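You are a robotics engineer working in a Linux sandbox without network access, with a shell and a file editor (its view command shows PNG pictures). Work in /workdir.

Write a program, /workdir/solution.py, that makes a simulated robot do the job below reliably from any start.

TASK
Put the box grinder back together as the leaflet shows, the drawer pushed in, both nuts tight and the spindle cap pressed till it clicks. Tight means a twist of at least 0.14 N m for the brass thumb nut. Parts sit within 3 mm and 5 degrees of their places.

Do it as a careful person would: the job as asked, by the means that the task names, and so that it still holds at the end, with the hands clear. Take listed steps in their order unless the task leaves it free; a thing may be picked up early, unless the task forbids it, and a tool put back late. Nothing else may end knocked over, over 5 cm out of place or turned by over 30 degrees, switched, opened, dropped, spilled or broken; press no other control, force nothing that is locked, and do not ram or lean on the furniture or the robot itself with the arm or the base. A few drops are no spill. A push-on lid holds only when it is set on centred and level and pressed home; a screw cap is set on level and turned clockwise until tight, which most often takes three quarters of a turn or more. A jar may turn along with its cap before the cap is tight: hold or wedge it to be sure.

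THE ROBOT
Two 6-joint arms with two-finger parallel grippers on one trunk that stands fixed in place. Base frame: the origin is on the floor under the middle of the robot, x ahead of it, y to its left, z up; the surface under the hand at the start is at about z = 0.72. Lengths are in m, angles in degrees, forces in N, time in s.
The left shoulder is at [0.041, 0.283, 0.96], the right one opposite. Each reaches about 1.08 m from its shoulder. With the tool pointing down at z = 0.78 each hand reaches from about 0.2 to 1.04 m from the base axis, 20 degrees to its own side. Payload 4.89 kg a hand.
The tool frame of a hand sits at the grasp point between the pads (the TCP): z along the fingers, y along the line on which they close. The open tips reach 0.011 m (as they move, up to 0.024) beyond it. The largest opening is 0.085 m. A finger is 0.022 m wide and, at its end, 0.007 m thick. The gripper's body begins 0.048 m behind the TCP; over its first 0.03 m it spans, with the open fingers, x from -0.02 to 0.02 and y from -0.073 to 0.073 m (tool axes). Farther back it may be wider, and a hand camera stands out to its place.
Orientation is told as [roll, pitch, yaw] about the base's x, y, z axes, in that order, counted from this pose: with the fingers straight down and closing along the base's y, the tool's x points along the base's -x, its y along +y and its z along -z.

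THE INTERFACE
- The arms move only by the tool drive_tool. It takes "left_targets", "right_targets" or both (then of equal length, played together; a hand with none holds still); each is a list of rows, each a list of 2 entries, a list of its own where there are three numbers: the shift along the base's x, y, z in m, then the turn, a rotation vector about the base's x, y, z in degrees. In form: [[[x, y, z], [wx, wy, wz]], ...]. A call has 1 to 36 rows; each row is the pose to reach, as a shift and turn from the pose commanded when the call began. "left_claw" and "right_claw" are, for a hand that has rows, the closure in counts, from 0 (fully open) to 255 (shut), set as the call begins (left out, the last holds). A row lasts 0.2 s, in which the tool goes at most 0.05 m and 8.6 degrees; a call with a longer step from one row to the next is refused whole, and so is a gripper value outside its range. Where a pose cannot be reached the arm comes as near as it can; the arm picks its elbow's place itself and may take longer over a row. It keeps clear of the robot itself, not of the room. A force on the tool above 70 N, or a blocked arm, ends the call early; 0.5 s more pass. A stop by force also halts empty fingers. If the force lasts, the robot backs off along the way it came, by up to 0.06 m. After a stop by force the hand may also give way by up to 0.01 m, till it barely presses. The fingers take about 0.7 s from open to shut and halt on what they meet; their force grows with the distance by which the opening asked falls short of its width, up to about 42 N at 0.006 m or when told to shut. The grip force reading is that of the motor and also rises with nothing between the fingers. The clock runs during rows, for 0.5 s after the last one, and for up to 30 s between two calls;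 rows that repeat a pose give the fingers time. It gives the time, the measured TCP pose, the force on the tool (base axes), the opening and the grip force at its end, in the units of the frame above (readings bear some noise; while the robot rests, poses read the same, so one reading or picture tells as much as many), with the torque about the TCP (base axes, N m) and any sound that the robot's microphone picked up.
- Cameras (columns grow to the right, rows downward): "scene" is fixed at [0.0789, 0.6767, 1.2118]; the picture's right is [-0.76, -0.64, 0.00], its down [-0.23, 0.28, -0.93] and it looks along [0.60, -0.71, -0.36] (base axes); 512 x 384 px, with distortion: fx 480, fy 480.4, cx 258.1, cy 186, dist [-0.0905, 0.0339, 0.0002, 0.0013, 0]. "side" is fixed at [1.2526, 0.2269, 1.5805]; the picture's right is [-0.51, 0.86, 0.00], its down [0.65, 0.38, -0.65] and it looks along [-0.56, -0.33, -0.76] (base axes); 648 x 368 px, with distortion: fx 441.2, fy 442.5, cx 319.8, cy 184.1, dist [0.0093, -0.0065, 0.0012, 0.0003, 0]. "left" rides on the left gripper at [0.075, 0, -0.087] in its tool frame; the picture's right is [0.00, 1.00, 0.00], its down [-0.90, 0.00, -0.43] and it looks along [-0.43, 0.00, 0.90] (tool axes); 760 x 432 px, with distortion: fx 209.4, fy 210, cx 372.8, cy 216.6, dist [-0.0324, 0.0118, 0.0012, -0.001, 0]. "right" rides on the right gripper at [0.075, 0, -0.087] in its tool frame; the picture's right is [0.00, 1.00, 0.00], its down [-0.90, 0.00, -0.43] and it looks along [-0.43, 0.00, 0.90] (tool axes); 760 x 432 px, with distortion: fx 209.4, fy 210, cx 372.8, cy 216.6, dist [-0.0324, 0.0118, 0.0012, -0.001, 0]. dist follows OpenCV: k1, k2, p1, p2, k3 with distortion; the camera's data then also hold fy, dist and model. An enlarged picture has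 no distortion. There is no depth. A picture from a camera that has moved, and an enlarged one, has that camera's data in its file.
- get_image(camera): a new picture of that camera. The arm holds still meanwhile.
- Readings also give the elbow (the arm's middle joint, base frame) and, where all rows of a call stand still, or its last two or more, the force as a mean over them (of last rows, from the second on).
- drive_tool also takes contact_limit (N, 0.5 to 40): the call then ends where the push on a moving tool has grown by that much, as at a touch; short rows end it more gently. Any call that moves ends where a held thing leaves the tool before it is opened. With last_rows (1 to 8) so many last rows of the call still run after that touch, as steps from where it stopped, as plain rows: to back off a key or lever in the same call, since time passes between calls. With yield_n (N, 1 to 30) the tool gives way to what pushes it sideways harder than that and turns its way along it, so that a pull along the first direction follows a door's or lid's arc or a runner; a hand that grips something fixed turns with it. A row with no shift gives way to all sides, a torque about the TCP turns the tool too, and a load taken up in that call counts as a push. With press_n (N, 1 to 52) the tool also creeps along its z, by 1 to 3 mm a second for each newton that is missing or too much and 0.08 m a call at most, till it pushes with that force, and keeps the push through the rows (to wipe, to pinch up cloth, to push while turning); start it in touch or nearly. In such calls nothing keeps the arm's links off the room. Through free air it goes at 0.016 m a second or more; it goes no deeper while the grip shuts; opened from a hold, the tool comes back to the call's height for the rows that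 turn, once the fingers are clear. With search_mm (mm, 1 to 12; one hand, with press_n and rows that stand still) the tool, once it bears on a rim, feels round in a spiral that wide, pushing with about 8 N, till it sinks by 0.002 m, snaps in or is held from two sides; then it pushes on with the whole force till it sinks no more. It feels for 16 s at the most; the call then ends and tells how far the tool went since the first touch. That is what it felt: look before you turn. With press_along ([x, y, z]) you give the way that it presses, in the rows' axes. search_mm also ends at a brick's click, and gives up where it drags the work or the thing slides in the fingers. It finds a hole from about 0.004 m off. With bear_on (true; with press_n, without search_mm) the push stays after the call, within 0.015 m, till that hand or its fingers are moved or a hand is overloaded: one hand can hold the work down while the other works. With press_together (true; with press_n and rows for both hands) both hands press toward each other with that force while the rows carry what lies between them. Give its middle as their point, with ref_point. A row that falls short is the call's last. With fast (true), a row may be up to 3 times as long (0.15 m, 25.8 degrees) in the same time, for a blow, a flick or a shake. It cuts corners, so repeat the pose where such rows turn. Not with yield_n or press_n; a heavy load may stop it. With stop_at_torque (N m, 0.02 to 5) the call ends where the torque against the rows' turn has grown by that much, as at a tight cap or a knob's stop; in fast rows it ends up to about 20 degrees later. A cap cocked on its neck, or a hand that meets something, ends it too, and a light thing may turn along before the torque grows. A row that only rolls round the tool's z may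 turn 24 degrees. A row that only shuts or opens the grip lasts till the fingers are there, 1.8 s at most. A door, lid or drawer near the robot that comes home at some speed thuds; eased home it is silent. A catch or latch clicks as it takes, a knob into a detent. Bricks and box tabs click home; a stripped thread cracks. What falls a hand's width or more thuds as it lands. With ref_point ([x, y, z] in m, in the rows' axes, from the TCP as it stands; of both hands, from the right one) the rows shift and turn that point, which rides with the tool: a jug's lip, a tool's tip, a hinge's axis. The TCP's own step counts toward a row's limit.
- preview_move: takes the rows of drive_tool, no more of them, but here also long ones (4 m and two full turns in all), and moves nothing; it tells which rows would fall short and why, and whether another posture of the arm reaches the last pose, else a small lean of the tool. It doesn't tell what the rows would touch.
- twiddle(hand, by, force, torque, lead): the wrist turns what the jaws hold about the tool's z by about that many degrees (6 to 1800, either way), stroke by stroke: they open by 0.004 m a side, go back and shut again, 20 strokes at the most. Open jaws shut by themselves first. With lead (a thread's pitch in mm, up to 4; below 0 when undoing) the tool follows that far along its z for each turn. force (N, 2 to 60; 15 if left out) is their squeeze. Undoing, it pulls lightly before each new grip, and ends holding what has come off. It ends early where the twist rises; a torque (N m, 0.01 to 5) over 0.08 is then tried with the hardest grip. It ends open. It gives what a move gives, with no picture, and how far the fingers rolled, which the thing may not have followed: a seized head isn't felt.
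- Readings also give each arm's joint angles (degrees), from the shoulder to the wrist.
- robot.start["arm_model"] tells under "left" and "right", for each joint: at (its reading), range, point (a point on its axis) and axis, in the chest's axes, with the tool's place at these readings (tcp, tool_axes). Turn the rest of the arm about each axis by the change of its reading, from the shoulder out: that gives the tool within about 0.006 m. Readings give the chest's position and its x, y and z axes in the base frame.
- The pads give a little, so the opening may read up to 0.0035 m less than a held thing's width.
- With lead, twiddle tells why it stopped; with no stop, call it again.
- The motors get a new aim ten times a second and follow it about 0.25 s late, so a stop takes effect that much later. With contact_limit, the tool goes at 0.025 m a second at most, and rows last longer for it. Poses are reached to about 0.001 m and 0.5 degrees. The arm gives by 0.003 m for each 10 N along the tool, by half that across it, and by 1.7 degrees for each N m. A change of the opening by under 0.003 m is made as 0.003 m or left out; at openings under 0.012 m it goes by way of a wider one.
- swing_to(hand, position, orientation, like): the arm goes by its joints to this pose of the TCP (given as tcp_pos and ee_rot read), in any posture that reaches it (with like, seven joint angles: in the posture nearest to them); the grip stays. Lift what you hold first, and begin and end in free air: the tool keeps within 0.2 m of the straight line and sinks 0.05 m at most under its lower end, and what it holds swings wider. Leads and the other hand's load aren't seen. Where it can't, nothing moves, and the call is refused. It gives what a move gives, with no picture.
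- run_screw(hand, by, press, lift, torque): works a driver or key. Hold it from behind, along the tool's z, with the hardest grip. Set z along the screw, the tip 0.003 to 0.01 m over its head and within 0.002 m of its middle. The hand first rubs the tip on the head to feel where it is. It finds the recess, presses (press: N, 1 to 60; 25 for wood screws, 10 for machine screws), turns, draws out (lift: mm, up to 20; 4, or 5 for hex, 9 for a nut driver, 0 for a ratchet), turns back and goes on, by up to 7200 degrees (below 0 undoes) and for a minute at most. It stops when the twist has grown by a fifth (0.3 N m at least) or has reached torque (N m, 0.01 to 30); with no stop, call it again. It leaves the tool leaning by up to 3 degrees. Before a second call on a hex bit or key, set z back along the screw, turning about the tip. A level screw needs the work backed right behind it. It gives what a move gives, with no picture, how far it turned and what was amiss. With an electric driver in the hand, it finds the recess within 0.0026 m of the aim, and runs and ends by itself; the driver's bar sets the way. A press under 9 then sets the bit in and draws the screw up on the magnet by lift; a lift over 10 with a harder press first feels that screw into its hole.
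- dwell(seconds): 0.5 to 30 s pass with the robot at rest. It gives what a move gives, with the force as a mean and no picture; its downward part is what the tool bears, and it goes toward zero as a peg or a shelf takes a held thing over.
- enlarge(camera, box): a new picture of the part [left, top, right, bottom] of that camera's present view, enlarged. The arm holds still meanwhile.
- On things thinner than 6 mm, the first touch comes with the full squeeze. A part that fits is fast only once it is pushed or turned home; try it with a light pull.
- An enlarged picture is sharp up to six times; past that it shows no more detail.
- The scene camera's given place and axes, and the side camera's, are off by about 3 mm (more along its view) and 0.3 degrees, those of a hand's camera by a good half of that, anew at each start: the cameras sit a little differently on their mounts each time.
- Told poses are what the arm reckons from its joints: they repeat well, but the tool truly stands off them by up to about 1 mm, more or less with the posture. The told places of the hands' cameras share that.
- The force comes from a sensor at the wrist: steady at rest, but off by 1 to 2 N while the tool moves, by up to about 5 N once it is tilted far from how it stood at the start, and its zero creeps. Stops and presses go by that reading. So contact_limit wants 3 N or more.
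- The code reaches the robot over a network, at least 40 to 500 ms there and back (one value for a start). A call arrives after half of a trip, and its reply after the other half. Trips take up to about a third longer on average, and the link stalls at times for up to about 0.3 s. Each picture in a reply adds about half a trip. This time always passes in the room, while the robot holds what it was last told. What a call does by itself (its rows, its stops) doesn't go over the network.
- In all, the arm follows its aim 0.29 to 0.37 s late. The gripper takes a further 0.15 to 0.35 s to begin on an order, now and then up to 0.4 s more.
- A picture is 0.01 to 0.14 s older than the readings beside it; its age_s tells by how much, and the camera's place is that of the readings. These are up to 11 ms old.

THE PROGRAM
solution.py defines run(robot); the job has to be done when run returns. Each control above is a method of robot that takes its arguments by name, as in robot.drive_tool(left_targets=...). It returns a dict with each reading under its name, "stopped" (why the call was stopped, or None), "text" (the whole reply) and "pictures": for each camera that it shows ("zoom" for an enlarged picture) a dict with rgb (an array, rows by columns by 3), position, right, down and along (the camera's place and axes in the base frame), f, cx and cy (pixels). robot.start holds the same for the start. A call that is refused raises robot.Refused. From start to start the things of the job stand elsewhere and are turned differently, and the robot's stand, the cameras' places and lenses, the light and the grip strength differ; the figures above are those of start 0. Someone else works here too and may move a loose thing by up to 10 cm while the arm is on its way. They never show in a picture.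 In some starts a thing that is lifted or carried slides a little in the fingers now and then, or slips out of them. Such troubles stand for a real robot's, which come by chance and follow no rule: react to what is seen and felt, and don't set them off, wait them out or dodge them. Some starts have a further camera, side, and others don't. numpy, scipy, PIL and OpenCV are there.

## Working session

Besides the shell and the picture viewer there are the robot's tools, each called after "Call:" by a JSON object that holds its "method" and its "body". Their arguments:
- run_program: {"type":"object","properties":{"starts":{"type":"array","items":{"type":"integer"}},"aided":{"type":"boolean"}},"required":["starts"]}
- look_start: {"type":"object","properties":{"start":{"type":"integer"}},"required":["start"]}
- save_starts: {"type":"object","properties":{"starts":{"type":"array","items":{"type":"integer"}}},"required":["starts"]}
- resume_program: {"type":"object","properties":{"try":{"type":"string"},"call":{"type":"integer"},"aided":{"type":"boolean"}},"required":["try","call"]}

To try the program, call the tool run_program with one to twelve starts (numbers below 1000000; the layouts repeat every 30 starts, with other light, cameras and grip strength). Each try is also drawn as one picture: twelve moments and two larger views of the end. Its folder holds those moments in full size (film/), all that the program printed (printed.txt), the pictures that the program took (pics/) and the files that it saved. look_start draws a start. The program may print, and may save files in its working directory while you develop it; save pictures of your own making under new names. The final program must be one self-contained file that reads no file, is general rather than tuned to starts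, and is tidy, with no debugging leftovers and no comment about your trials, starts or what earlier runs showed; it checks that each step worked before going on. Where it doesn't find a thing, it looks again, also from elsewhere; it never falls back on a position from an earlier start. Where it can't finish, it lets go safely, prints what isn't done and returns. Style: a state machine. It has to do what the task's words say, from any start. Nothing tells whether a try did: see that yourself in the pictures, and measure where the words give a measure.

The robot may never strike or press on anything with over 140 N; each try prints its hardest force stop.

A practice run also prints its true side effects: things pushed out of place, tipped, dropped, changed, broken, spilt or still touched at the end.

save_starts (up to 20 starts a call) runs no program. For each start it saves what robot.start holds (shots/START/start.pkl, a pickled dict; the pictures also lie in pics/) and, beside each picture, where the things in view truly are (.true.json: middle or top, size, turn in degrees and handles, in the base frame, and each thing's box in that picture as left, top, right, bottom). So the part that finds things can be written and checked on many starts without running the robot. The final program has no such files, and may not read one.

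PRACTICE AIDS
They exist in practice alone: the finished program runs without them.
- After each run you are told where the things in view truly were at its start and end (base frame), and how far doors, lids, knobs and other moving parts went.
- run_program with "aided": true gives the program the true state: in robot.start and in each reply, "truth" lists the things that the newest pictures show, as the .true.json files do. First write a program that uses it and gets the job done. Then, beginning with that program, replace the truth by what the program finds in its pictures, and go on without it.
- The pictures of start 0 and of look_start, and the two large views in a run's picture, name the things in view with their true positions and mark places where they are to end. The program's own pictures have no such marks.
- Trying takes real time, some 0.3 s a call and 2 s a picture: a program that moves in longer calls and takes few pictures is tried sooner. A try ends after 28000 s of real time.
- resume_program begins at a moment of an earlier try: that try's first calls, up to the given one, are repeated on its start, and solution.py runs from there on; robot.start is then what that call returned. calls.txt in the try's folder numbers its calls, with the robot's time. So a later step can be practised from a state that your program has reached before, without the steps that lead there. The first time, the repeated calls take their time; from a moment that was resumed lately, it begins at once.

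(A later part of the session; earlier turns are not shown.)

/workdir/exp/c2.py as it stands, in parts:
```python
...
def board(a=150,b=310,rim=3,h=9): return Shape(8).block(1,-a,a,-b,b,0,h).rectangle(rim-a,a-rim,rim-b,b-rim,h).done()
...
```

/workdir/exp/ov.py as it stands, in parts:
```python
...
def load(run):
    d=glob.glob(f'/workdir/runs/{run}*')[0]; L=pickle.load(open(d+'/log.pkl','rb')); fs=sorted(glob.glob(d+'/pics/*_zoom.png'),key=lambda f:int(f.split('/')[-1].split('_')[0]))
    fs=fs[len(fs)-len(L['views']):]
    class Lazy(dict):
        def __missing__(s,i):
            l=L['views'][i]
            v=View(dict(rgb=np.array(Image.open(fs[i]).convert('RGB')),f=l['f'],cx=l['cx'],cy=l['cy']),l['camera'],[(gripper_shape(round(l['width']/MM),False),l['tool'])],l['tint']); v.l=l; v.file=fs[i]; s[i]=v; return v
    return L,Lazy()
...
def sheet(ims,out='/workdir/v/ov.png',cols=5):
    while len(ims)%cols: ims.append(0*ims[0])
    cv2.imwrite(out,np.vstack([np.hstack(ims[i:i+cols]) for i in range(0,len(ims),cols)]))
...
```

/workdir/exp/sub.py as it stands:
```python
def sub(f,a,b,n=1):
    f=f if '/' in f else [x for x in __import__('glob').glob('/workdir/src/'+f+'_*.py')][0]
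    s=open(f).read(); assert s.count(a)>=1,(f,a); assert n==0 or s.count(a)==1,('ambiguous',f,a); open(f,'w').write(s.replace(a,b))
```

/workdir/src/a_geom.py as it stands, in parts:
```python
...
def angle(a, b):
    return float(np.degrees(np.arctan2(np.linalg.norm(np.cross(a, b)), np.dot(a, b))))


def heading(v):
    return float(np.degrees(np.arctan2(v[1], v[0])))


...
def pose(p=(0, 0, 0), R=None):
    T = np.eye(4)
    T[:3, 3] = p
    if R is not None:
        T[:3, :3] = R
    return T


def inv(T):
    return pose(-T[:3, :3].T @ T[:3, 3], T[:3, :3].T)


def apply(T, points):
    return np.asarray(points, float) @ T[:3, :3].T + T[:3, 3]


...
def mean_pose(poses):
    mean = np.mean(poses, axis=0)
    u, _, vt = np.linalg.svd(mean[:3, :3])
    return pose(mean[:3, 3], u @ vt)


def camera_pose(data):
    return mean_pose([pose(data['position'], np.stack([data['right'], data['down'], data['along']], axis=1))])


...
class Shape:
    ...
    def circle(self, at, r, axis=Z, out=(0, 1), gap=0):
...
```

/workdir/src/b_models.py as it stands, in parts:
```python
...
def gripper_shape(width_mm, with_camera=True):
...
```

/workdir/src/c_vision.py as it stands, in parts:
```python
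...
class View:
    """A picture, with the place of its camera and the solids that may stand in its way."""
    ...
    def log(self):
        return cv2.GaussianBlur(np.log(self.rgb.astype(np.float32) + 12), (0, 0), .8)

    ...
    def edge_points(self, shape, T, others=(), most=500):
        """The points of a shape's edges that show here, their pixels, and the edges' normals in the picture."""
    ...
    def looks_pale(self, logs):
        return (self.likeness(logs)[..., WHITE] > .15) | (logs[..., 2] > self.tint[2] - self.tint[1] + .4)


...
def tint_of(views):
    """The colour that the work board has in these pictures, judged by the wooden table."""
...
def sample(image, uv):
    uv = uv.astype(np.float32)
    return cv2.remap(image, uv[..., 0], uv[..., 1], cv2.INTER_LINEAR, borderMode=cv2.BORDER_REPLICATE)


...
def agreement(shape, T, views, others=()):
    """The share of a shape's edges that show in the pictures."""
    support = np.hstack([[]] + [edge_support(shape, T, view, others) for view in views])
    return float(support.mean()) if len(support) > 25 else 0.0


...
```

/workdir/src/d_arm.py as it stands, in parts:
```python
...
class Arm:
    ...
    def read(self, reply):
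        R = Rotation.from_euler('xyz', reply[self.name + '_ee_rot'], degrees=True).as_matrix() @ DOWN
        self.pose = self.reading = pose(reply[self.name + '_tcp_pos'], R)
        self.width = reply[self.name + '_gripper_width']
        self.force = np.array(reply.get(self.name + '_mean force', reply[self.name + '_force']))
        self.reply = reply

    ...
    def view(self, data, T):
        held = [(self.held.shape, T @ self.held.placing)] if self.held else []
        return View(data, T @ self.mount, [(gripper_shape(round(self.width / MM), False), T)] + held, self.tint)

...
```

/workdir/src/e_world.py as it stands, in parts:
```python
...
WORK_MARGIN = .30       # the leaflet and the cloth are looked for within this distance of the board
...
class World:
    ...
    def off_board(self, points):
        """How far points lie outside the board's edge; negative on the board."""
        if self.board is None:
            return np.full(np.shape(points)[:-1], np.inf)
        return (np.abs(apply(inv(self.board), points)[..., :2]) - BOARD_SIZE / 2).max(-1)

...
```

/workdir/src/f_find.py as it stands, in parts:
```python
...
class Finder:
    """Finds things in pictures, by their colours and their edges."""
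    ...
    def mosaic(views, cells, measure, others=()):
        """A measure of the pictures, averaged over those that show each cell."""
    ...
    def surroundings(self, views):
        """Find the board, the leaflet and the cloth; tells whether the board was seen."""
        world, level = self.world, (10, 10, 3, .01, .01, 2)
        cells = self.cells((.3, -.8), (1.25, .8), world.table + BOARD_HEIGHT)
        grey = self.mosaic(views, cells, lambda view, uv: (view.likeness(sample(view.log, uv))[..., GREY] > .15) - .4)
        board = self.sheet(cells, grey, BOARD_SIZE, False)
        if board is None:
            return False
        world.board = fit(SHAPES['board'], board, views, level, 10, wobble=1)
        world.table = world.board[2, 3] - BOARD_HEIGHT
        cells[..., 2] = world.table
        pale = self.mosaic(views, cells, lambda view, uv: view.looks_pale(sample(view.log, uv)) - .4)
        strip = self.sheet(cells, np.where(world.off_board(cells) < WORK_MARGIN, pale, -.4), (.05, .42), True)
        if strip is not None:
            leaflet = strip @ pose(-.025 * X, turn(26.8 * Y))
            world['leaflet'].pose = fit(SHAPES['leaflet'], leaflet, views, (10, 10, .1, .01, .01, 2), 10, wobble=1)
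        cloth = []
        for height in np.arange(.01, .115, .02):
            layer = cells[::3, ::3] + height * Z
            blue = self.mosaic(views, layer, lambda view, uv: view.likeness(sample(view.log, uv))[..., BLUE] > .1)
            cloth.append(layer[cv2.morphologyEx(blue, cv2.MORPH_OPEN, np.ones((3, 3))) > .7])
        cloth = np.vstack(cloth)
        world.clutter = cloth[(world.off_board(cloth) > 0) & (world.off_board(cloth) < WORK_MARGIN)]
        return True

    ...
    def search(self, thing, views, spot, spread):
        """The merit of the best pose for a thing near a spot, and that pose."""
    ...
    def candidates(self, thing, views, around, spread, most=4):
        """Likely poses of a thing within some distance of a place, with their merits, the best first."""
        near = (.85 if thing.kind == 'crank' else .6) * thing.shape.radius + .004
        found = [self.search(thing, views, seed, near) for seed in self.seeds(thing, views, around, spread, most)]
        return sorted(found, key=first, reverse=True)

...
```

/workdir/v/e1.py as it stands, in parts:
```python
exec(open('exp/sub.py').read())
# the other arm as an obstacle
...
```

View /workdir/v/m.png

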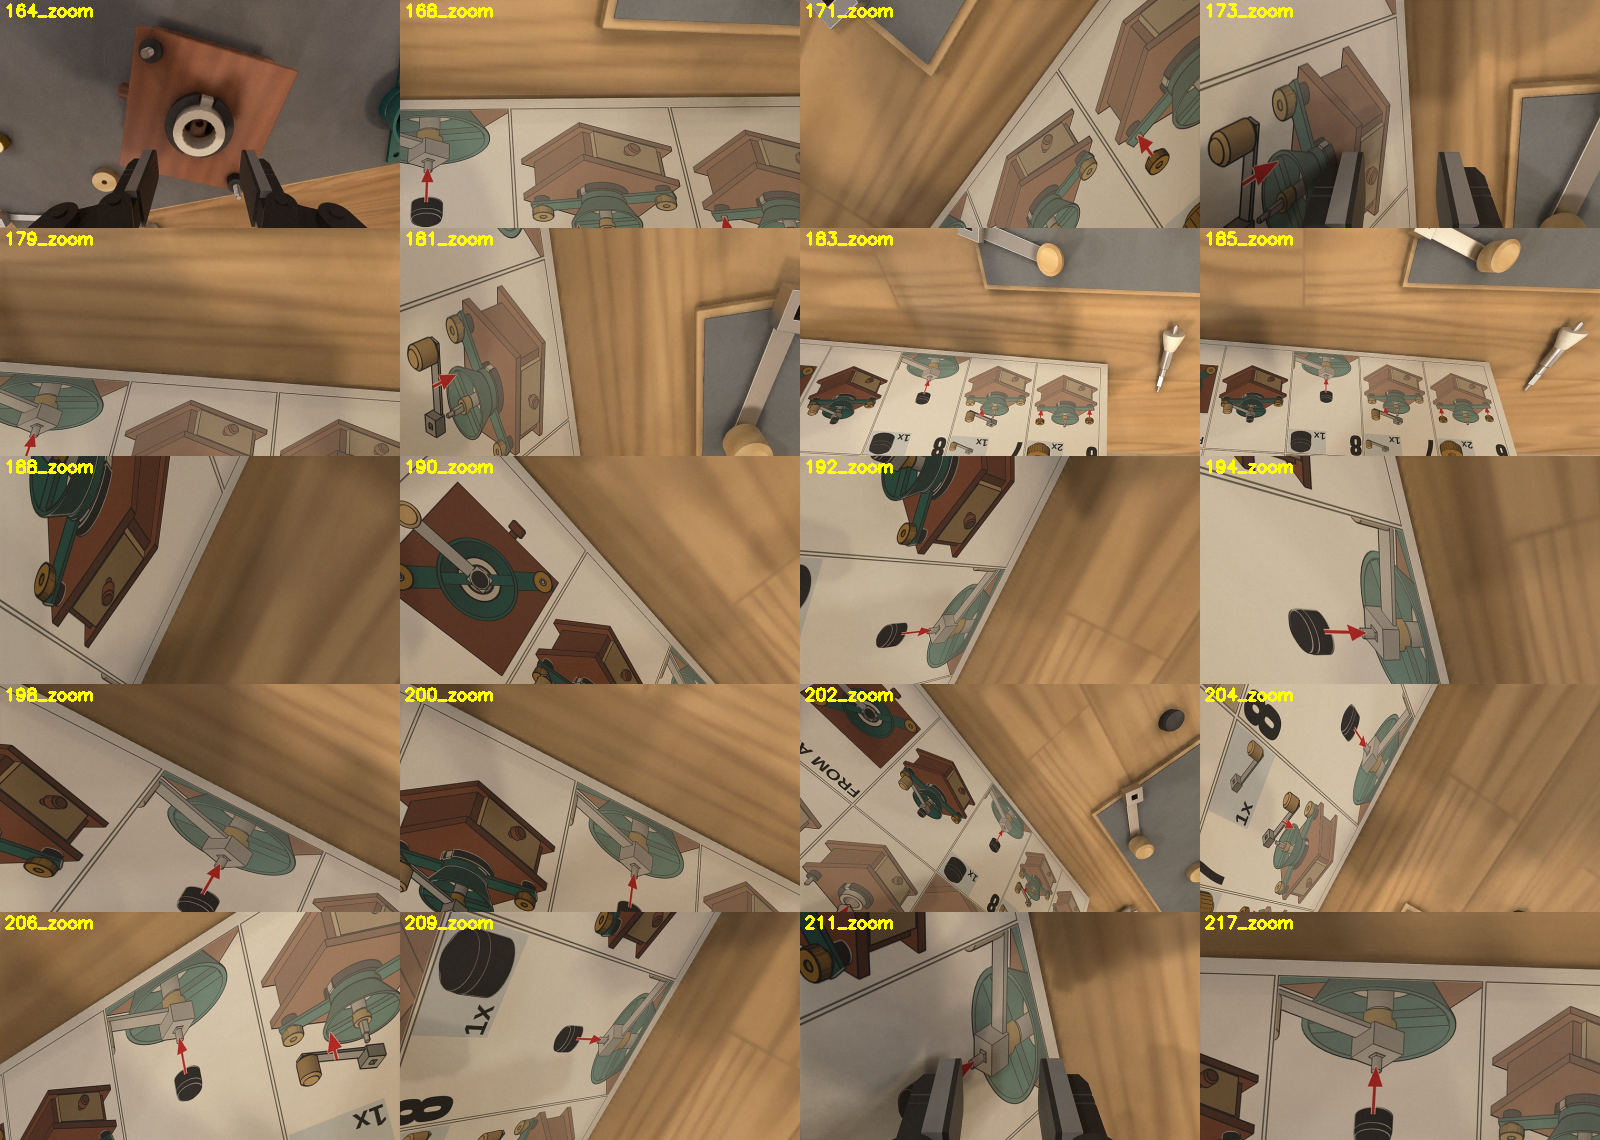

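```bash
cd /workdir && cat > v/ms.py <<'E'
import re,glob,collections,sys,numpy as np
M=collections.defaultdict(list); C=collections.defaultdict(list)
for r in sys.argv[1:]:
  for d in sorted(glob.glob(f'runs/{r}_start*')):
    try: ls=open(d+'/log.txt').read().splitlines()
    except Exception: continue
    for i,l in enumerate(ls):
        m=re.search(r'search ([\w ]+) (-?\d\.\d\d) \((.*)\)',l)
        if m:
            n=m[1]; nxt=ls[i+1:i+5]
            if nxt and '## pick '+n in nxt[0]:
                ok=next((('True' in x) for x in nxt if 'refit '+n in x),None)
                M[n.split()[-1],ok,'up' if float(m[3].split('t')[-1])<30 else 'odd'].append(float(m[2]))
            elif n=='box' and nxt and 'doorway' in nxt[0]: M[n,True,'up'].append(float(m[2]))
        m=re.search(r'c20 v14\]\s+cand ([\w ]+) \[(.*)\]',l)
        if m and m[2]: C[m[1].split()[-1]].append(eval('['+m[2]+']')[:2])
for k in sorted(M,key=str): v=np.sort(M[k]); print(k,len(v),v[:7],np.median(v))
for k in C:
    a=np.sort([c[0] for c in C[k]]); b=np.sort([c[1] for c in C[k] if len(c)>1]); print(k,'best',a[:8],np.median(a),'second',b[-6:])
E
python v/ms.py 027 028 030 031; grep -h "board (" runs/0{28,30,31}*/log.txt | cut -c1-130 | head -40
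```

```text
('box', True, 'up') 54 [0.76 0.79 0.79 0.81 0.81 0.81 0.83] 0.91
('cap', None, 'odd') 4 [0.62 0.7  1.   1.15] 0.85
('cap', None, 'up') 1 [0.37] 0.37
('cap', True, 'odd') 9 [0.42 0.65 0.7  0.78 0.89 0.96 0.99] 0.89
('cap', True, 'up') 33 [0.47 0.66 0.67 0.68 0.72 0.75 0.88] 1.0
('crank', False, 'up') 1 [1.25] 1.25
('crank', True, 'odd') 21 [0.82 0.83 0.93 0.96 0.96 1.03 1.03] 1.07
('crank', True, 'up') 37 [0.93 0.98 0.99 1.02 1.02 1.03 1.03] 1.12
('drawer', False, 'up') 1 [1.06] 1.06
('drawer', True, 'up') 42 [0.66 0.72 0.8  0.87 0.88 0.89 0.9 ] 0.97
('hopper', False, 'up') 1 [1.06] 1.06
('hopper', None, 'up') 1 [1.14] 1.14
('hopper', True, 'up') 36 [0.88 0.91 0.94 1.01 1.03 1.04 1.04] 1.1150000000000002
('nut', False, 'up') 3 [0.92 1.03 1.13] 1.03
('nut', True, 'odd') 8 [0.66 0.81 0.88 0.96 1.02 1.02 1.05] 0.99
('nut', True, 'up') 67 [0.78 0.8  0.82 0.89 0.89 0.91 0.91] 1.04
('ring', True, 'up') 36 [0.79 0.84 0.87 0.97 0.98 0.99 0.99] 1.06
('spindle', None, 'up') 1 [0.95] 0.95
('spindle', True, 'odd') 13 [0.98 1.01 1.11 1.18 1.18 1.19 1.21] 1.21
('spindle', True, 'up') 26 [0.7  0.76 0.86 0.87 0.87 0.88 0.88] 1.05
box best [0.62 0.71 0.72 0.73 0.75 0.75 0.76 0.78] 0.86 second []
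hopper best [0.71 0.85 0.87 0.89 0.9  0.9  0.91 0.91] 0.965 second [-1.   -0.22 -0.04 -0.01]
drawer best [0.57 0.63 0.65 0.68 0.71 0.73 0.76 0.78] 0.86 second [0.09 0.1  0.11 0.11 0.12 0.21]
ring best [0.46 0.71 0.72 0.79 0.83 0.84 0.84 0.85] 0.99 second [0.46 0.48 0.49 0.51 0.53 0.56]
stand best [0.56 0.79 0.79 0.82 0.83 0.86 0.9  0.94] 1.0950000000000002 second [0.39 0.42 0.44 0.49 0.53 0.54]
nut best [0.71 0.74 0.78 0.81 0.81 0.87 0.87 0.91] 1.09 second [1.14 1.15 1.16 1.16 1.18 1.2 ]
cap best [0.78 0.78 0.8  0.8  0.81 0.83 0.86 0.86] 0.92 second [0.57 0.58 0.59 0.61 0.62 0.62]
crank best [0.23 0.28 0.62 0.62 0.64 0.74 0.8  0.82] 1.01 second [0.57 0.58 0.81 0.85 1.   1.08]
spindle best [0.59 0.59 0.62 0.62 0.62 0.73 0.73 0.73] 0.865 second [0.65 0.66 0.74 0.79 0.84 1.07]
[19s c20 v14]   board (817.7 -34.1 731.2 y-0.7 t0.0) leaflet (999.7 -413.1 722.2 y-0.9 t26.8) 1212
[20s c20 v14]   board (764.5 31.3 727.2 y0.1 t0.0) leaflet (950.1 -361.9 718.2 y0.0 t26.8) 1333
[18s c20 v14]   board (764.0 -69.7 729.1 y-0.3 t0.0) leaflet (1030.1 -480.4 720.1 y8.2 t26.8) 1206
[15s c20 v14]   board (813.6 -118.8 728.6 y-0.0 t0.0) leaflet (1003.5 -505.7 719.6 y-1.1 t26.8) 1183
[15s c20 v14]   board (812.6 30.8 729.1 y0.1 t0.0) leaflet (998.7 -362.7 720.0 y2.0 t26.8) 624
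[15s c20 v14]   board (765.0 80.8 728.4 y0.0 t0.0) leaflet (939.7 -316.5 719.4 y1.6 t26.8) 1334
[15s c20 v14]   board (864.2 -68.4 727.7 y-0.1 t0.0) leaflet (1045.6 -467.2 718.7 y-0.7 t26.8) 954
[17s c20 v14]   board (748.5 -15.7 727.2 y0.3 t0.0) leaflet (953.6 -414.0 718.2 y0.5 t26.8) 1355
[14s c20 v14]   board (724.0 91.6 729.6 y1.3 t0.0) leaflet (900.6 -300.1 720.6 y0.1 t26.8) 1314
[16s c20 v14]   board (766.1 -67.2 727.5 y-0.1 t0.0) leaflet (952.6 -466.1 718.5 y0.4 t26.8) 1269
[15s c20 v14]   board (716.7 97.0 728.6 y-0.0 t0.0) leaflet (896.1 -304.4 719.6 y0.4 t26.8) 880
[14s c20 v14]   board (759.0 83.4 730.5 y0.9 t0.0) leaflet (944.5 -287.2 721.6 y-1.4 t26.8) 1336
[16s c20 v14]   board (765.3 30.2 729.3 y-0.1 t0.0) leaflet (953.6 -345.8 720.3 y-1.8 t26.8) 1264
[20s c20 v14]   board (806.5 29.2 728.8 y0.5 t0.0) leaflet (1001.1 -350.1 719.8 y-1.5 t26.8) 1182
[22s c20 v14]   board (857.8 35.4 728.1 y1.5 t0.0) leaflet (1047.8 -355.2 719.1 y2.3 t26.8) 1252
[15s c20 v14]   board (764.5 30.8 726.2 y-0.0 t0.0) leaflet (949.8 -360.3 717.2 y-0.1 t26.8) 1342
[21s c20 v14]   board (817.1 -67.5 728.7 y-1.2 t0.0) leaflet (1002.7 -448.6 719.7 y-0.1 t26.8) 1135
[14s c20 v14]   board (761.0 86.1 727.2 y-1.8 t0.0) leaflet (949.9 -297.8 718.2 y0.9 t26.8) 1270
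[16s c20 v14]   board (813.0 35.0 729.0 y-1.3 t0.0) leaflet (998.2 -369.8 720.0 y1.8 t26.8) 1229
[17s c20 v14]   board (765.4 -18.9 727.6 y0.1 t0.0) leaflet (951.1 -410.1 718.6 y0.1 t26.8) 1332
[26s c20 v14]   board (864.1 30.6 728.8 y0.0 t0.0) leaflet (1049.5 -355.4 719.8 y-1.9 t26.8) 1239
[16s c20 v14]   board (766.5 81.0 729.6 y0.0 t0.0) leaflet (939.9 -315.6 720.6 y1.8 t26.8) 520
[23s c20 v14]   board (763.9 32.4 728.4 y-0.0 t0.0) leaflet (938.3 -361.1 719.4 y-2.0 t26.8) 1288
[17s c20 v14]   board (764.9 -70.5 728.9 y-0.2 t0.0) leaflet (949.6 -468.0 719.9 y-0.1 t26.8) 1216
[15s c20 v14]   board (815.8 -66.8 729.7 y-1.1 t0.0) leaflet (1003.0 -448.8 720.7 y-0.0 t26.8) 1126
[14s c20 v14]   board (716.5 31.2 729.8 y0.0 t0.0) leaflet (899.8 -359.9 720.8 y0.0 t26.8) 1319
[19s c20 v14]   board (766.5 -70.0 729.0 y0.1 t0.0) leaflet (944.9 -466.4 720.0 y2.5 t26.8) 656
[17s c20 v14]   board (813.5 -68.8 728.0 y-0.1 t0.0) leaflet (999.0 -466.8 719.0 y3.4 t26.8) 1182
[19s c20 v14]   board (807.0 81.9 727.9 y1.8 t0.0) leaflet (1005.8 -305.9 718.9 y-0.4 t26.8) 1281
[20s c20 v14]   board (808.3 -60.7 729.2 y2.3 t0.0) leaflet (997.9 -450.5 720.2 y-1.8 t26.8) 1080
[18s c20 v14]   board (865.5 -118.2 728.6 y0.1 t0.0) leaflet (1044.8 -517.1 719.6 y1.0 t26.8) 1067
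[16s c20 v14]   board (764.9 -68.5 728.3 y-0.1 t0.0) leaflet (936.9 -459.5 719.3 y-0.2 t26.8) 778
```

```bash
cd /workdir && cat runs/033_start126/pics/005_zoom.json 2>/dev/null | head -c 600; ls runs/033_start126/pics | head -40 | tr '\n' ' '; cat exp/ov.py | head -40; sed -n 1,200p src/a_geom.py
```

```text
{"position": [0.5243, -0.1398, 1.1277], "right": [-0.002, 1.0, 0.0027], "down": [0.9016, 0.0007, 0.4325], "along": [0.4325, 0.0033, -0.9016], "f": 421.1, "cx": 379.1, "cy": 389.8, "age_s": 0.026}000_left.json 000_left.png 000_right.json 000_right.png 000_scene.json 000_scene.png 000_side.json 000_side.png 001_zoom.json 001_zoom.png 002_zoom.json 002_zoom.png 004_zoom.json 004_zoom.png 005_zoom.json 005_zoom.png 008_zoom.json 008_zoom.png 009_zoom.json 009_zoom.png 011_zoom.json 011_zoom.png 012_zoom.json 012_zoom.png 015_zoom.json 015_zoom.png 016_zoom.json 016_zoom.png 018_zoom.json 018_zoom.png 019_zoom.json 019_zoom.png 022_zoom.json 022_zoom.png 023_zoom.json 023_zoom.png 027_zoom.json 027_zoom.png 030_zoom.json 030_zoom.png # offline viewer: python3 exp/ov.py RUN [tag-substring] [kind] -> v/ov.png
import sys,glob,pickle
exec(''.join(open(f).read() for f in sorted(glob.glob('/workdir/src/[a-z]_*.py'))))
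from PIL import Image
np.set_printoptions(precision=2,suppress=True,linewidth=170)
def load(run):
    d=glob.glob(f'/workdir/runs/{run}*')[0]; L=pickle.load(open(d+'/log.pkl','rb')); fs=sorted(glob.glob(d+'/pics/*_zoom.png'),key=lambda f:int(f.split('/')[-1].split('_')[0]))
    fs=fs[len(fs)-len(L['views']):]
    class Lazy(dict):
        def __missing__(s,i):
            l=L['views'][i]
            v=View(dict(rgb=np.array(Image.open(fs[i]).convert('RGB')),f=l['f'],cx=l['cx'],cy=l['cy']),l['camera'],[(gripper_shape(round(l['width']/MM),False),l['tool'])],l['tint']); v.l=l; v.file=fs[i]; s[i]=v; return v
    return L,Lazy()
def world_of(L):
    W=World(); W.board,W.table,W.clutter=L['board'],L['table'],L['clutter']
    for n,T in L['poses'].items(): W[n].pose=T
    return W
def crop(v,items,size=300,others=(),pad=1.25,dots=True):
    sh,P=items[0]; c=apply(P,sh.middle); u=v.project(c); r=sh.radius*pad/v.pixel(c); k=size/2/r
    M=np.array([[k,0,size/2-k*u[0]],[0,k,size/2-k*u[1]]]); im=cv2.warpAffine(v.rgb[...,::-1],M,(size,size))
    for sh,P in items if dots else ():
        for u in v.edge_points(sh,P,others,most=2000)[1]: cv2.circle(im,tuple(np.round((M@[*u,1])*8).astype(int)),5,(255,255,0),-1,cv2.LINE_AA,3)
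    return im
def sheet(ims,out='/workdir/v/ov.png',cols=5):
    while len(ims)%cols: ims.append(0*ims[0])
    cv2.imwrite(out,np.vstack([np.hstack(ims[i:i+cols]) for i in range(0,len(ims),cols)]))
if __name__=='__main__':
    L,V=load(sys.argv[1]); tag=sys.argv[2] if len(sys.argv)>2 else ''; kinds=sys.argv[3].split(',') if len(sys.argv)>3 and sys.argv[3] else None
    size=int(sys.argv[4]) if len(sys.argv)>4 else 260; ims=[]
    for t,kind,T,ids,others in L['fits']:
        if tag in t and (not kinds or kind in kinds):
            for i in ids:
                im=crop(V[i],[(SHAPES[kind],T)],size,[(SHAPES[k],P) for k,P in others]); cv2.putText(im,f'{i} {t}',(3,12),0,.42,(0,0,255),1); ims.append(im)
    print(len(ims)); sheet(ims[-30:],cols=min(len(ims),max(1,1500//size)))
"""Put the box grinder together as its leaflet shows: drawer, burr ring, spindle, hopper, two nuts, crank and cap.

The hand cameras find each part by matching a model of its shape and colours to their pictures. A planner picks a grip
with which the part can be put in; a part that lies badly is first set down in a better attitude, and a box that stands
badly is first shifted. The part is measured again between the fingers, put in by touch, fastened, and looked at in its
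place. The class Job, at the end of this file, is the state machine that leads through these steps.
"""

import collections
import contextlib
import enum
import functools
import itertools
import operator
import re

import cv2
import numpy as np
from scipy.spatial import cKDTree
from scipy.spatial.transform import Rotation

MM = 1e-3
X, Y, Z = np.eye(3)
first = operator.itemgetter(0)


# ---------------------------------------------------------------- poses (4 x 4 matrices)

def unit(v):
    v = np.asarray(v, float)
    return v / np.maximum(np.linalg.norm(v, axis=-1, keepdims=True), 1e-12)


def turn(vector):
    """Rotation matrix of a rotation vector in degrees."""
    return cv2.Rodrigues(np.radians(np.asarray(vector, float)))[0]


def turn_of(R):
    """Rotation vector, in degrees, of a rotation matrix."""
    return np.degrees(Rotation.from_matrix(R[:3, :3]).as_rotvec())


def turn_between(a, b):
    """The shortest rotation that takes direction a to direction b."""
    axis = np.cross(a, b)
    if np.linalg.norm(axis) < 1e-9:
        return np.eye(3) if a @ b > 0 else turn(180 * unit(np.cross(a, [.6, .7, .1])))
    return turn(unit(axis) * angle(a, b))


def turn_size(A, B):
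    """The angle between two poses."""
    return float(np.degrees(np.arccos(np.clip(((A[:3, :3] * B[:3, :3]).sum() - 1) / 2, -1, 1))))


def angle(a, b):
    return float(np.degrees(np.arctan2(np.linalg.norm(np.cross(a, b)), np.dot(a, b))))


def heading(v):
    return float(np.degrees(np.arctan2(v[1], v[0])))


def wrap(a, period=360):
    return (a + period / 2) % period - period / 2


def pose(p=(0, 0, 0), R=None):
    T = np.eye(4)
    T[:3, 3] = p
    if R is not None:
        T[:3, :3] = R
    return T


def inv(T):
    return pose(-T[:3, :3].T @ T[:3, 3], T[:3, :3].T)


def apply(T, points):
    return np.asarray(points, float) @ T[:3, :3].T + T[:3, 3]


def shifted(T, shift):
    return pose(T[:3, 3] + shift, T[:3, :3])


def turned(T, R, pivot):
    return pose(pivot + R @ (T[:3, 3] - pivot), R @ T[:3, :3])


def mean_pose(poses):
    mean = np.mean(poses, axis=0)
    u, _, vt = np.linalg.svd(mean[:3, :3])
    return pose(mean[:3, 3], u @ vt)


def camera_pose(data):
    return mean_pose([pose(data['position'], np.stack([data['right'], data['down'], data['along']], axis=1))])


# ---------------------------------------------------------------- solid shapes

class Shape:
    """A rigid body of blocks and turned pieces. It is described in mm and answers in m."""

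    def __init__(self, spacing=2.0):
        self.spacing = spacing
        self.blocks, self.block_stuff = [], []      # corners lo, hi
        self.bands, self.band_stuff = [], []        # cone surfaces: origin, axis, r0, h0, r1, h1, gap
        self.turned = []                            # origin, axis, profile
        self.lines = []                             # points, tangents, outward directions

    def _steps(self, length):
        n = max(2, int(round(length / self.spacing)))
        return (np.arange(n) + .5) / n

    def line(self, a, b, out=(0, 0, 1)):
        a, b = np.array(a, float), np.array(b, float)
        s = self._steps(np.linalg.norm(b - a))[:, None]
        self.lines.append(np.hstack([(a + s * (b - a)) * MM, 0 * s + unit(b - a), 0 * s + unit(out)]))
        return self

    def circle(self, at, r, axis=Z, out=(0, 1), gap=0):
        e1, e2 = self._across(axis)
        a = 2 * np.pi * self._steps(max(2 * np.pi * r, 10 * self.spacing))[:, None]
        a = a[np.abs(np.cos(a[:, 0])) <= np.cos(np.radians(gap))]
        radial = np.cos(a) * e1 + np.sin(a) * e2
        self.lines.append(np.hstack([(np.array(at) + r * radial) * MM, np.cross(axis, radial),
                                     unit(out[0] * radial + out[1] * axis)]))
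        return self

    def rectangle(self, x0, x1, y0, y1, z, up=1):
        corners = [(x0, y0, z), (x1, y0, z), (x1, y1, z), (x0, y1, z)]
        for i in range(4):
            self.line(corners[i - 1], corners[i], (0, 0, up))
        return self

    def block(self, stuff, x0, x1, y0, y1, z0, z1, edges=True):
        ends = np.sort([[x0, y0, z0], [x1, y1, z1]], axis=0).astype(float)
        self.blocks.append(ends * MM)
        self.block_stuff.append(stuff)
        if edges:
            for k, (i, j) in itertools.product(range(3), itertools.product((0, 1), repeat=2)):
                a, out = ends[0].copy(), np.zeros(3)
                for axis, side in (((k + 1) % 3, i), ((k + 2) % 3, j)):
                    out[axis] = 2 * side - 1
                    a[axis] = ends[side, axis]
                b = a.copy()
                b[k] = ends[1, k]
                self.line(a, b, out)
        return self

    def lathe(self, stuff, profile, at=(0, 0, 0), axis=Z, gap=0, smooth=()):
        """Turn a profile of (radius, height), running out along the bottom and back in along the top.
        gap cuts two opposite sectors out; smooth lists the corners that show no edge."""
        profile, at = np.array(profile, float), np.array(at, float)
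        self.turned.append((at * MM, axis, profile * MM))
        step = np.roll(profile, -1, 0) - profile
        normal = unit(step[:, ::-1] * [1, -1])
        for i, (r, h) in enumerate(profile):
            r1, h1 = profile[(i + 1) % len(profile)]
            if r > 0 or r1 > 0:
                self.bands.append([*(at * MM), *axis, r * MM, h * MM, r1 * MM, h1 * MM, np.cos(np.radians(gap))])
                self.band_stuff.append(stuff)
            if r > 0 and i not in smooth:
                self.circle(at + h * axis, r, axis, normal[i] + normal[i - 1], gap)
            for a in (gap, -gap, 180 + gap, 180 - gap) if gap else ():
                radial = turn(a * axis) @ self._across(axis)[0]
                self.line(at + r * radial + h * axis, at + r1 * radial + h1 * axis,
                          normal[i, 0] * radial + normal[i, 1] * axis)
        return self

    def rod(self, stuff, r, h0, h1, at=(0, 0, 0), axis=Z):
        return self.lathe(stuff, [(0, h0), (r, h0), (r, h1), (0, h1)], at, axis)

    @staticmethod
    def _across(axis):
        e1 = X if abs(axis[0]) < .9 else Y
        return e1, np.cross(axis, e1)

    def done(self):
        self.blocks = np.array(self.blocks).reshape(-1, 2, 3)
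        self.bands = np.array(self.bands).reshape(-1, 11)
        self.lines = np.vstack(self.lines) if self.lines else np.zeros((0, 9))
        self.stuff = np.array(self.block_stuff + self.band_stuff)
        hull = [np.array(list(itertools.product(*b.T))) for b in self.blocks]
        a = np.radians(np.arange(0, 360, 15))[:, None]
        for at, axis, profile in self.turned:
            e1, e2 = self._across(axis)
            hull += [at + h * axis + r * (np.cos(a) * e1 + np.sin(a) * e2) for r, h in profile if r > 0]
        self.hull = np.vstack(hull)
        self.middle = (self.hull.min(0) + self.hull.max(0)) / 2
        self.radius = np.linalg.norm(self.hull - self.middle, axis=1).max()
        return self

    def skin(self):
        """Points all over the surface, a few mm apart."""
```

```bash
cd /workdir && sed -n 200,300p src/a_geom.py; cat > exp/raw.py <<'E'
# views straight from a run's pics (no dev log needed)
import sys,json; exec(open('/workdir/exp/ov.py').read().split("if __name__")[0])
def PS(T): return 'None' if T is None else f'({T[0,3]*1e3:.1f} {T[1,3]*1e3:.1f} {T[2,3]*1e3:.1f} y{heading(T[:3,0]):.1f} t{angle(T[:3,2],Z):.1f})'
MOUNT=mean_pose([pose((.075,0,-.087),np.array([[0,1,0],[-.9016,0,-.4325],[-.4325,0,.9016]]).T)])
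def files(run): return sorted(glob.glob(f'/workdir/runs/{run}/pics/*_zoom.png'),key=lambda f:int(f.split('/')[-1].split('_')[0]))
def raw(f,width=85,tint=None):
    d=json.load(open(f[:-3]+'json')); d['rgb']=np.array(Image.open(f).convert('RGB')); C=camera_pose(d)
    return View(d,C,[(gripper_shape(width,False),C@inv(MOUNT))],tint)
def survey(run):
    V=[raw(f) for f in files(run)[2:14]]
    for k in (0,1):
        t=tint_of(V[k::2])
        for v in V[k::2]: v.tint=t
    return V[::2]+V[1::2]
E
cat > v/lf.py <<'E'
exec(open('/workdir/exp/raw.py').read())
ims=[]
for s in range(120,130):
    V=survey(f'033_start{s}'); W=World(); F=Finder(W); F.surroundings(V); print(s,PS(W.board),PS(W['leaflet'].pose),PS(inv(W.board)@W['leaflet'].pose))
    cells=F.cells((.7,-.8),(1.25,.1),W.table)
    pale=F.mosaic(V,cells,lambda view, uv: view.looks_pale(sample(view.log, uv)) - .4)
    rgb=np.stack([F.mosaic(V,cells,lambda v,uv:sample(v.rgb[...,c].astype(np.float32),uv)) for c in (2,1,0)],-1)
    ims.append(cv2.resize(np.vstack([rgb,np.repeat((pale[...,None]+.4)*255,3,2)]).astype(np.uint8),None,fx=1.4,fy=1.4))
sheet(ims)
E
python v/lf.py
```

```text
        """Points all over the surface, a few mm apart."""
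        step = max(2 * MM, self.radius / 16)
        lo, hi = self.hull.min(0), self.hull.max(0)
        grid = np.stack(np.meshgrid(*[np.linspace(a, b, int((b - a) / step) + 2) for a, b in zip(lo, hi)]), -1).reshape(-1, 3)
        grid = grid[np.abs(self.distance(grid)) < step / 2]
        d = self.distance(grid)
        slope = unit(np.stack([self.distance(grid + 1e-5 * e) - d for e in (X, Y, Z)], axis=1))
        return np.vstack([grid - d[:, None] * slope, self.lines[::2, :3], self.hull[::3]])

    def cast(self, start, way):
        """For rays (start, unit way): the distance to each surface of the shape, inf where it is missed."""
        start, way = start[:, None], way[:, None]
        found = []
        with np.errstate(all='ignore'):
            if len(self.blocks):
                a, b = (self.blocks[:, 0] - start) / way, (self.blocks[:, 1] - start) / way
                near, far = np.minimum(a, b).max(2), np.maximum(a, b).min(2)
                found.append(np.where((far > near) & (far > 0), np.maximum(near, 0), np.inf))
            if len(self.bands):
                axis, (r0, h0, r1, h1, gap) = self.bands[:, 3:6], self.bands[:, 6:].T
                o = start - self.bands[:, :3]
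                oh, wh = (o * axis).sum(2), (way * axis).sum(2)
                oo, ow, ww = (o * o).sum(2) - oh * oh, (o * way).sum(2) - oh * wh, 1 - wh * wh
                flat = np.abs(h1 - h0) < 1e-7
                slope = (r1 - r0) / np.where(flat, 1, h1 - h0)
                ro, rw = r0 + slope * (oh - h0), slope * wh
                a, b = ww - rw * rw, ow - ro * rw
                root = np.sqrt(b * b - a * (oo - ro * ro))
                best = np.full(oh.shape, np.inf)
                for sign in (-1, 1):
                    t = np.where(flat, (h0 - oh) / wh, (sign * root - b) / a)
                    r = np.sqrt(np.abs(oo + 2 * ow * t + ww * t * t))
                    s = np.where(flat, (r - r0) / (r1 - r0), (oh + wh * t - h0) / (h1 - h0))
                    hit = (t > 0) & (s >= 0) & (s <= 1) & ((gap == 1) | (np.abs(o[..., 0] + way[..., 0] * t) <= gap * r))
                    best = np.where(hit, np.minimum(best, t), best)
                found.append(best)
        return np.hstack(found)

    def hides(self, points, eye):
        """Which of these points lie behind the shape as seen from the eye."""
        way = eye - points
        length = np.linalg.norm(way, axis=1)
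        way /= length[:, None]
        near = np.linalg.norm(np.cross(self.middle - points, way), axis=1) < self.radius
        hidden = np.zeros(len(points), bool)
        if near.any():
            hidden[near] = self.cast(points[near], way[near]).min(1) < length[near]
        return hidden

    def face(self, eye, n=16):
        """Points spread evenly over what an eye sees of the shape, and what each is made of."""
        ahead = unit(self.middle - eye)
        e1 = unit(np.cross(ahead, [.53, .31, .79]))
        a, b = (np.mgrid[:n, :n].reshape(2, -1, 1) * 2 + 1 - n) / n * self.radius
        way = unit(self.middle + a * e1 + b * np.cross(ahead, e1) - eye)
        depth = self.cast(eye + 0 * way, way)
        hit = np.isfinite(depth.min(1))
        return eye + way[hit] * depth[hit].min(1, keepdims=True), self.stuff[depth[hit].argmin(1)]

    def bulk(self):
        """How many points face() gives, on average."""
        return np.mean([len(self.face(self.middle + unit(way) * .3, 32)[0]) for way in (Z, X + Z, Y + Z)]) / 4

    def outline(self, eye):
        """The lines along which the round surfaces turn away from the eye."""
        found = []
        for band in self.bands:
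            at, axis, (r0, h0, r1, h1, gap) = band[:3], band[3:6], band[6:]
            length = np.hypot(r1 - r0, h1 - h0)
            if h1 - h0 < 1e-7 or length < .6 * self.spacing * MM:
                continue
            nr, nh = (h1 - h0) / length, (r0 - r1) / length
            height = (eye - at) @ axis
            e1 = eye - at - height * axis
            off = np.linalg.norm(e1)
            reach = nr * r0 + nh * (h0 - height)
            if abs(reach) >= nr * off:
                continue
            e1, c = e1 / off, reach / (nr * off)
            e2 = np.array([axis[1] * e1[2] - axis[2] * e1[1], axis[2] * e1[0] - axis[0] * e1[2],
                           axis[0] * e1[1] - axis[1] * e1[0]])
            s = self._steps(length / MM)[:, None]
            for sign in (-1, 1):
                radial = c * e1 + sign * np.sqrt(1 - c * c) * e2
                if gap == 1 or abs(radial[0]) <= gap:
                    step = (r1 - r0) * radial + (h1 - h0) * axis
                    found.append(np.hstack([at + r0 * radial + h0 * axis + s * step, 0 * s + step / length,
                                            0 * s + nr * radial + nh * axis]))
        return found

    def edges(self, eye, most=None):
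        """Points and tangents of the edges that an eye (in the shape's frame) sees."""
        lines = np.vstack([self.lines] + self.outline(eye))
        if most and len(lines) > most:
            lines = lines[np.linspace(0, len(lines) - 1, most).astype(int)]
        way = unit(eye - lines[:, :3])
        seen = ~self.hides(lines[:, :3] + .15 * MM * lines[:, 6:] + .5 * MM * way, eye)
        seen &= np.abs((way * lines[:, 3:6]).sum(1)) < .97
        return lines[seen, :3], lines[seen, 3:6]

120 (716.5 29.4 728.9 y0.0 t0.0) (976.1 -374.5 719.9 y4.9 t26.8) (259.3 -404.1 -9.0 y4.9 t26.8)
121 (817.2 -32.2 729.6 y-0.6 t0.0) (1000.7 -411.4 720.6 y-0.6 t26.8) (187.3 -377.3 -9.0 y-0.0 t26.8)
122 (765.3 -67.4 728.8 y0.0 t0.0) (945.2 -458.3 719.8 y2.5 t26.8) (179.6 -391.1 -9.0 y2.4 t26.8)
123 (764.5 31.5 728.0 y-0.2 t0.0) (949.6 -358.7 719.0 y-0.1 t26.8) (186.3 -389.7 -9.0 y0.1 t26.8)
124 (813.9 -72.2 729.9 y0.4 t0.0) (1000.7 -470.6 720.9 y3.5 t26.8) (184.2 -399.6 -9.0 y3.1 t26.8)
125 (809.3 82.6 727.6 y1.7 t0.0) (1007.2 -313.7 718.6 y-0.4 t26.8) (186.1 -401.9 -9.0 y-2.1 t26.8)
126 (764.2 -67.7 729.7 y0.1 t0.0) (1034.4 -478.7 720.7 y8.3 t26.8) (269.3 -411.6 -9.0 y8.1 t26.8)
127 (810.0 -62.7 727.4 y2.3 t0.0) (1001.4 -448.9 718.4 y-1.8 t26.8) (175.7 -393.6 -9.0 y-4.1 t26.8)
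128 (863.4 -117.6 730.6 y-0.0 t0.0) (1042.2 -510.5 721.6 y0.9 t26.8) (178.9 -392.9 -9.0 y0.9 t26.8)
129 (763.7 -70.8 726.9 y0.1 t0.0) (1020.6 -473.2 717.9 y4.7 t26.8) (256.5 -402.7 -9.0 y4.7 t26.8)
```

View /workdir/v/ov.png

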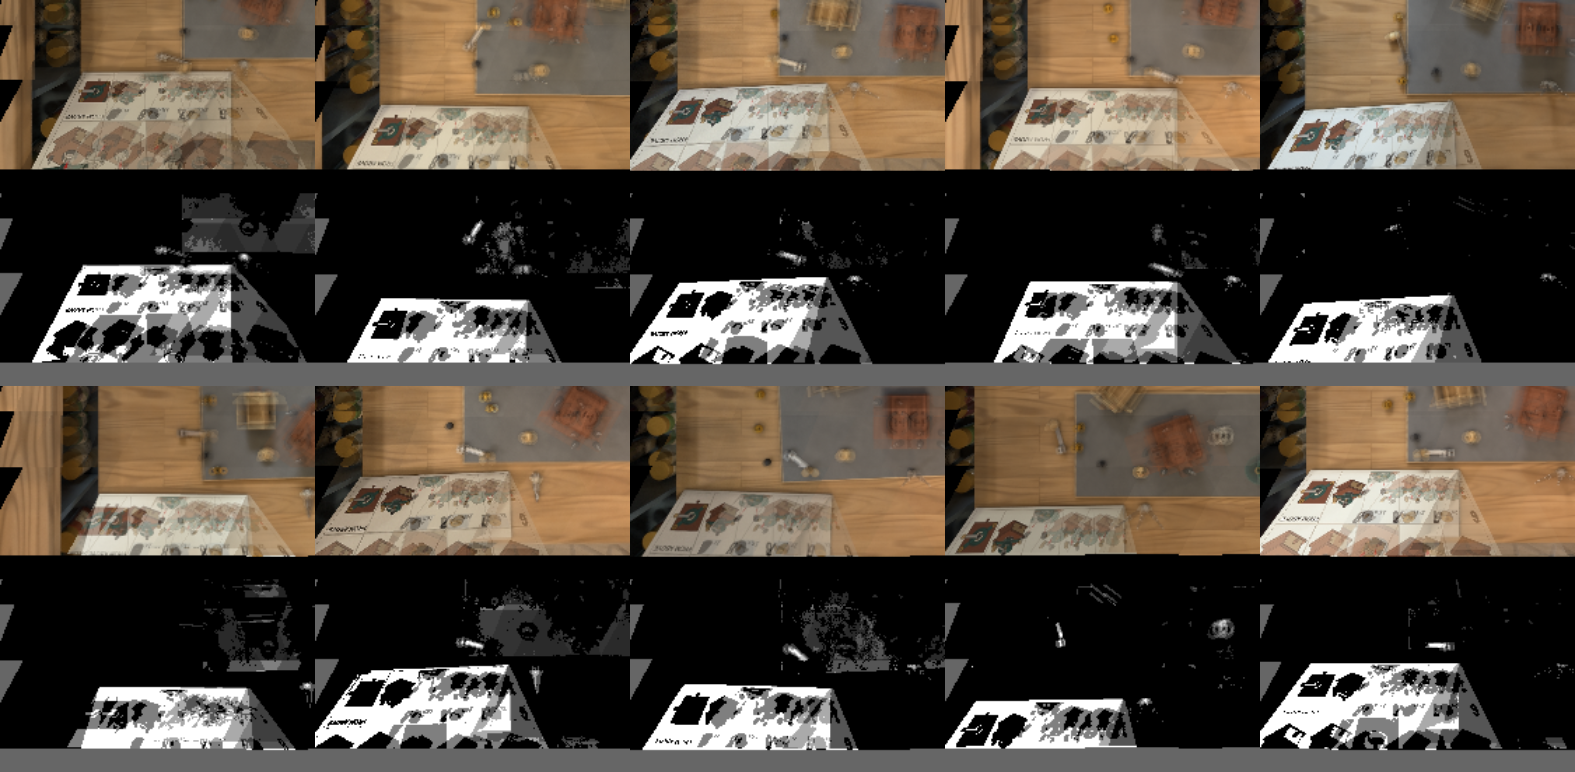

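```bash
cd /workdir && python - <<'E'
exec(open('exp/sub.py').read())
sub('f',"""        strip = self.sheet(cells, np.where(world.off_board(cells) < WORK_MARGIN, pale, -.4), (.05, .42), True)
""","""        pale[np.abs(world.off_board(cells) - WORK_MARGIN / 2) > WORK_MARGIN / 2] = -.4
        paper = cv2.morphologyEx(pale, cv2.MORPH_CLOSE, np.ones((25, 25)))      # with its dark drawings filled in
        strip = self.sheet(cells, paper, (.05, .42), True)
""")
E
cat > v/lf.py <<'E'
exec(open('/workdir/exp/raw.py').read())
ims=[]
for s in range(120,130):
    V=survey(f'033_start{s}'); W=World(); F=Finder(W); F.surroundings(V); L=W['leaflet']; print(s,PS(inv(W.board)@L.pose),round(agreement(L.shape,L.pose,V),2))
    v=max(V,key=lambda v:len(v.edge_points(L.shape,L.pose)[0])); im=v.rgb[...,::-1].copy()
    for u in v.edge_points(L.shape,L.pose)[1]: cv2.circle(im,tuple(u.astype(int)),2,(255,0,0),-1)
    ims.append(cv2.resize(im,None,fx=.42,fy=.42))
    print('   ',[(round(m,2),(apply(T,W['spindle'].shape.middle)*1e3).round()[:2]) for m,T in F.candidates(W['spindle'],V,W.board[:3,3],.56,8)][:5])
sheet(ims)
E
python v/lf.py
```

```text
120 (185.9 -388.6 -9.0 y0.2 t26.8) 0.62
    [(np.float64(0.86), array([ 880., -106.])), (np.float64(0.47), array([ 909., -176.])), (np.float64(0.38), array([563., 219.])), (np.float64(0.32), array([ 864., -314.])), (np.float64(0.3), array([563., 220.]))]
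121 (187.3 -377.3 -9.0 y-0.0 t26.8) 0.77
    [(np.float64(0.62), array([1005., -227.])), (np.float64(0.53), array([ 908., -204.])), (np.float64(0.37), array([ 805., -343.])), (np.float64(0.32), array([681., 200.])), (np.float64(0.22), array([699.,  49.]))]
122 (180.1 -401.0 -9.0 y2.4 t26.8) 0.69
    [(np.float64(1.07), array([ 943., -159.])), (np.float64(0.63), array([ 941., -282.])), (np.float64(0.47), array([ 874., -337.])), (np.float64(0.47), array([ 874., -337.])), (np.float64(0.39), array([871., 191.]))]
123 (186.4 -389.3 -9.0 y0.1 t26.8) 0.63
    [(np.float64(0.57), array([942.,  24.])), (np.float64(0.49), array([ 952., -171.])), (np.float64(0.43), array([ 909., -172.])), (np.float64(0.34), array([ 904., -189.])), (np.float64(0.31), array([ 975., -152.]))]
124 (184.2 -399.6 -9.0 y3.1 t26.8) 0.86
    [(np.float64(0.54), array([934.,  25.])), (np.float64(0.42), array([668., 210.])), (np.float64(0.42), array([668., 210.])), (np.float64(0.4), array([1003., -267.])), (np.float64(0.23), array([949.,  49.]))]
125 (186.1 -401.9 -9.0 y-2.1 t26.8) 0.78
    [(np.float64(1.15), array([1029.,   79.])), (np.float64(0.41), array([ 830., -249.])), (np.float64(0.36), array([1011., -127.])), (np.float64(0.34), array([744., 264.])), (np.float64(0.26), array([1056.,  592.]))]
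126 (186.2 -399.3 -9.0 y2.2 t26.8) 0.75
    [(np.float64(0.75), array([ 985., -169.])), (np.float64(0.69), array([ 877., -346.])), (np.float64(0.48), array([ 958., -265.])), (np.float64(0.4), array([617.,  85.])), (np.float64(0.33), array([617.,  54.]))]
127 (176.5 -378.8 -9.0 y-4.1 t26.8) 0.78
    [(np.float64(0.7), array([943.,   7.])), (np.float64(0.39), array([732., 221.])), (np.float64(0.35), array([719., 209.])), (np.float64(0.34), array([ 906., -319.])), (np.float64(0.26), array([ 903., -321.]))]
128 (178.9 -392.9 -9.0 y0.9 t26.8) 0.85
    [(np.float64(1.19), array([1043., -227.])), (np.float64(0.64), array([ 853., -470.])), (np.float64(0.37), array([1073., -306.])), (np.float64(0.26), array([965., 144.])), (np.float64(0.23), array([1096., -294.]))]
129 (173.5 -381.3 -9.0 y-0.1 t26.8) 0.73
    [(np.float64(0.86), array([942.,  60.])), (np.float64(0.48), array([ 883., -307.])), (np.float64(0.39), array([ 942., -265.])), (np.float64(0.38), array([ 883., -305.])), (np.float64(0.24), array([ 622., -116.]))]
```

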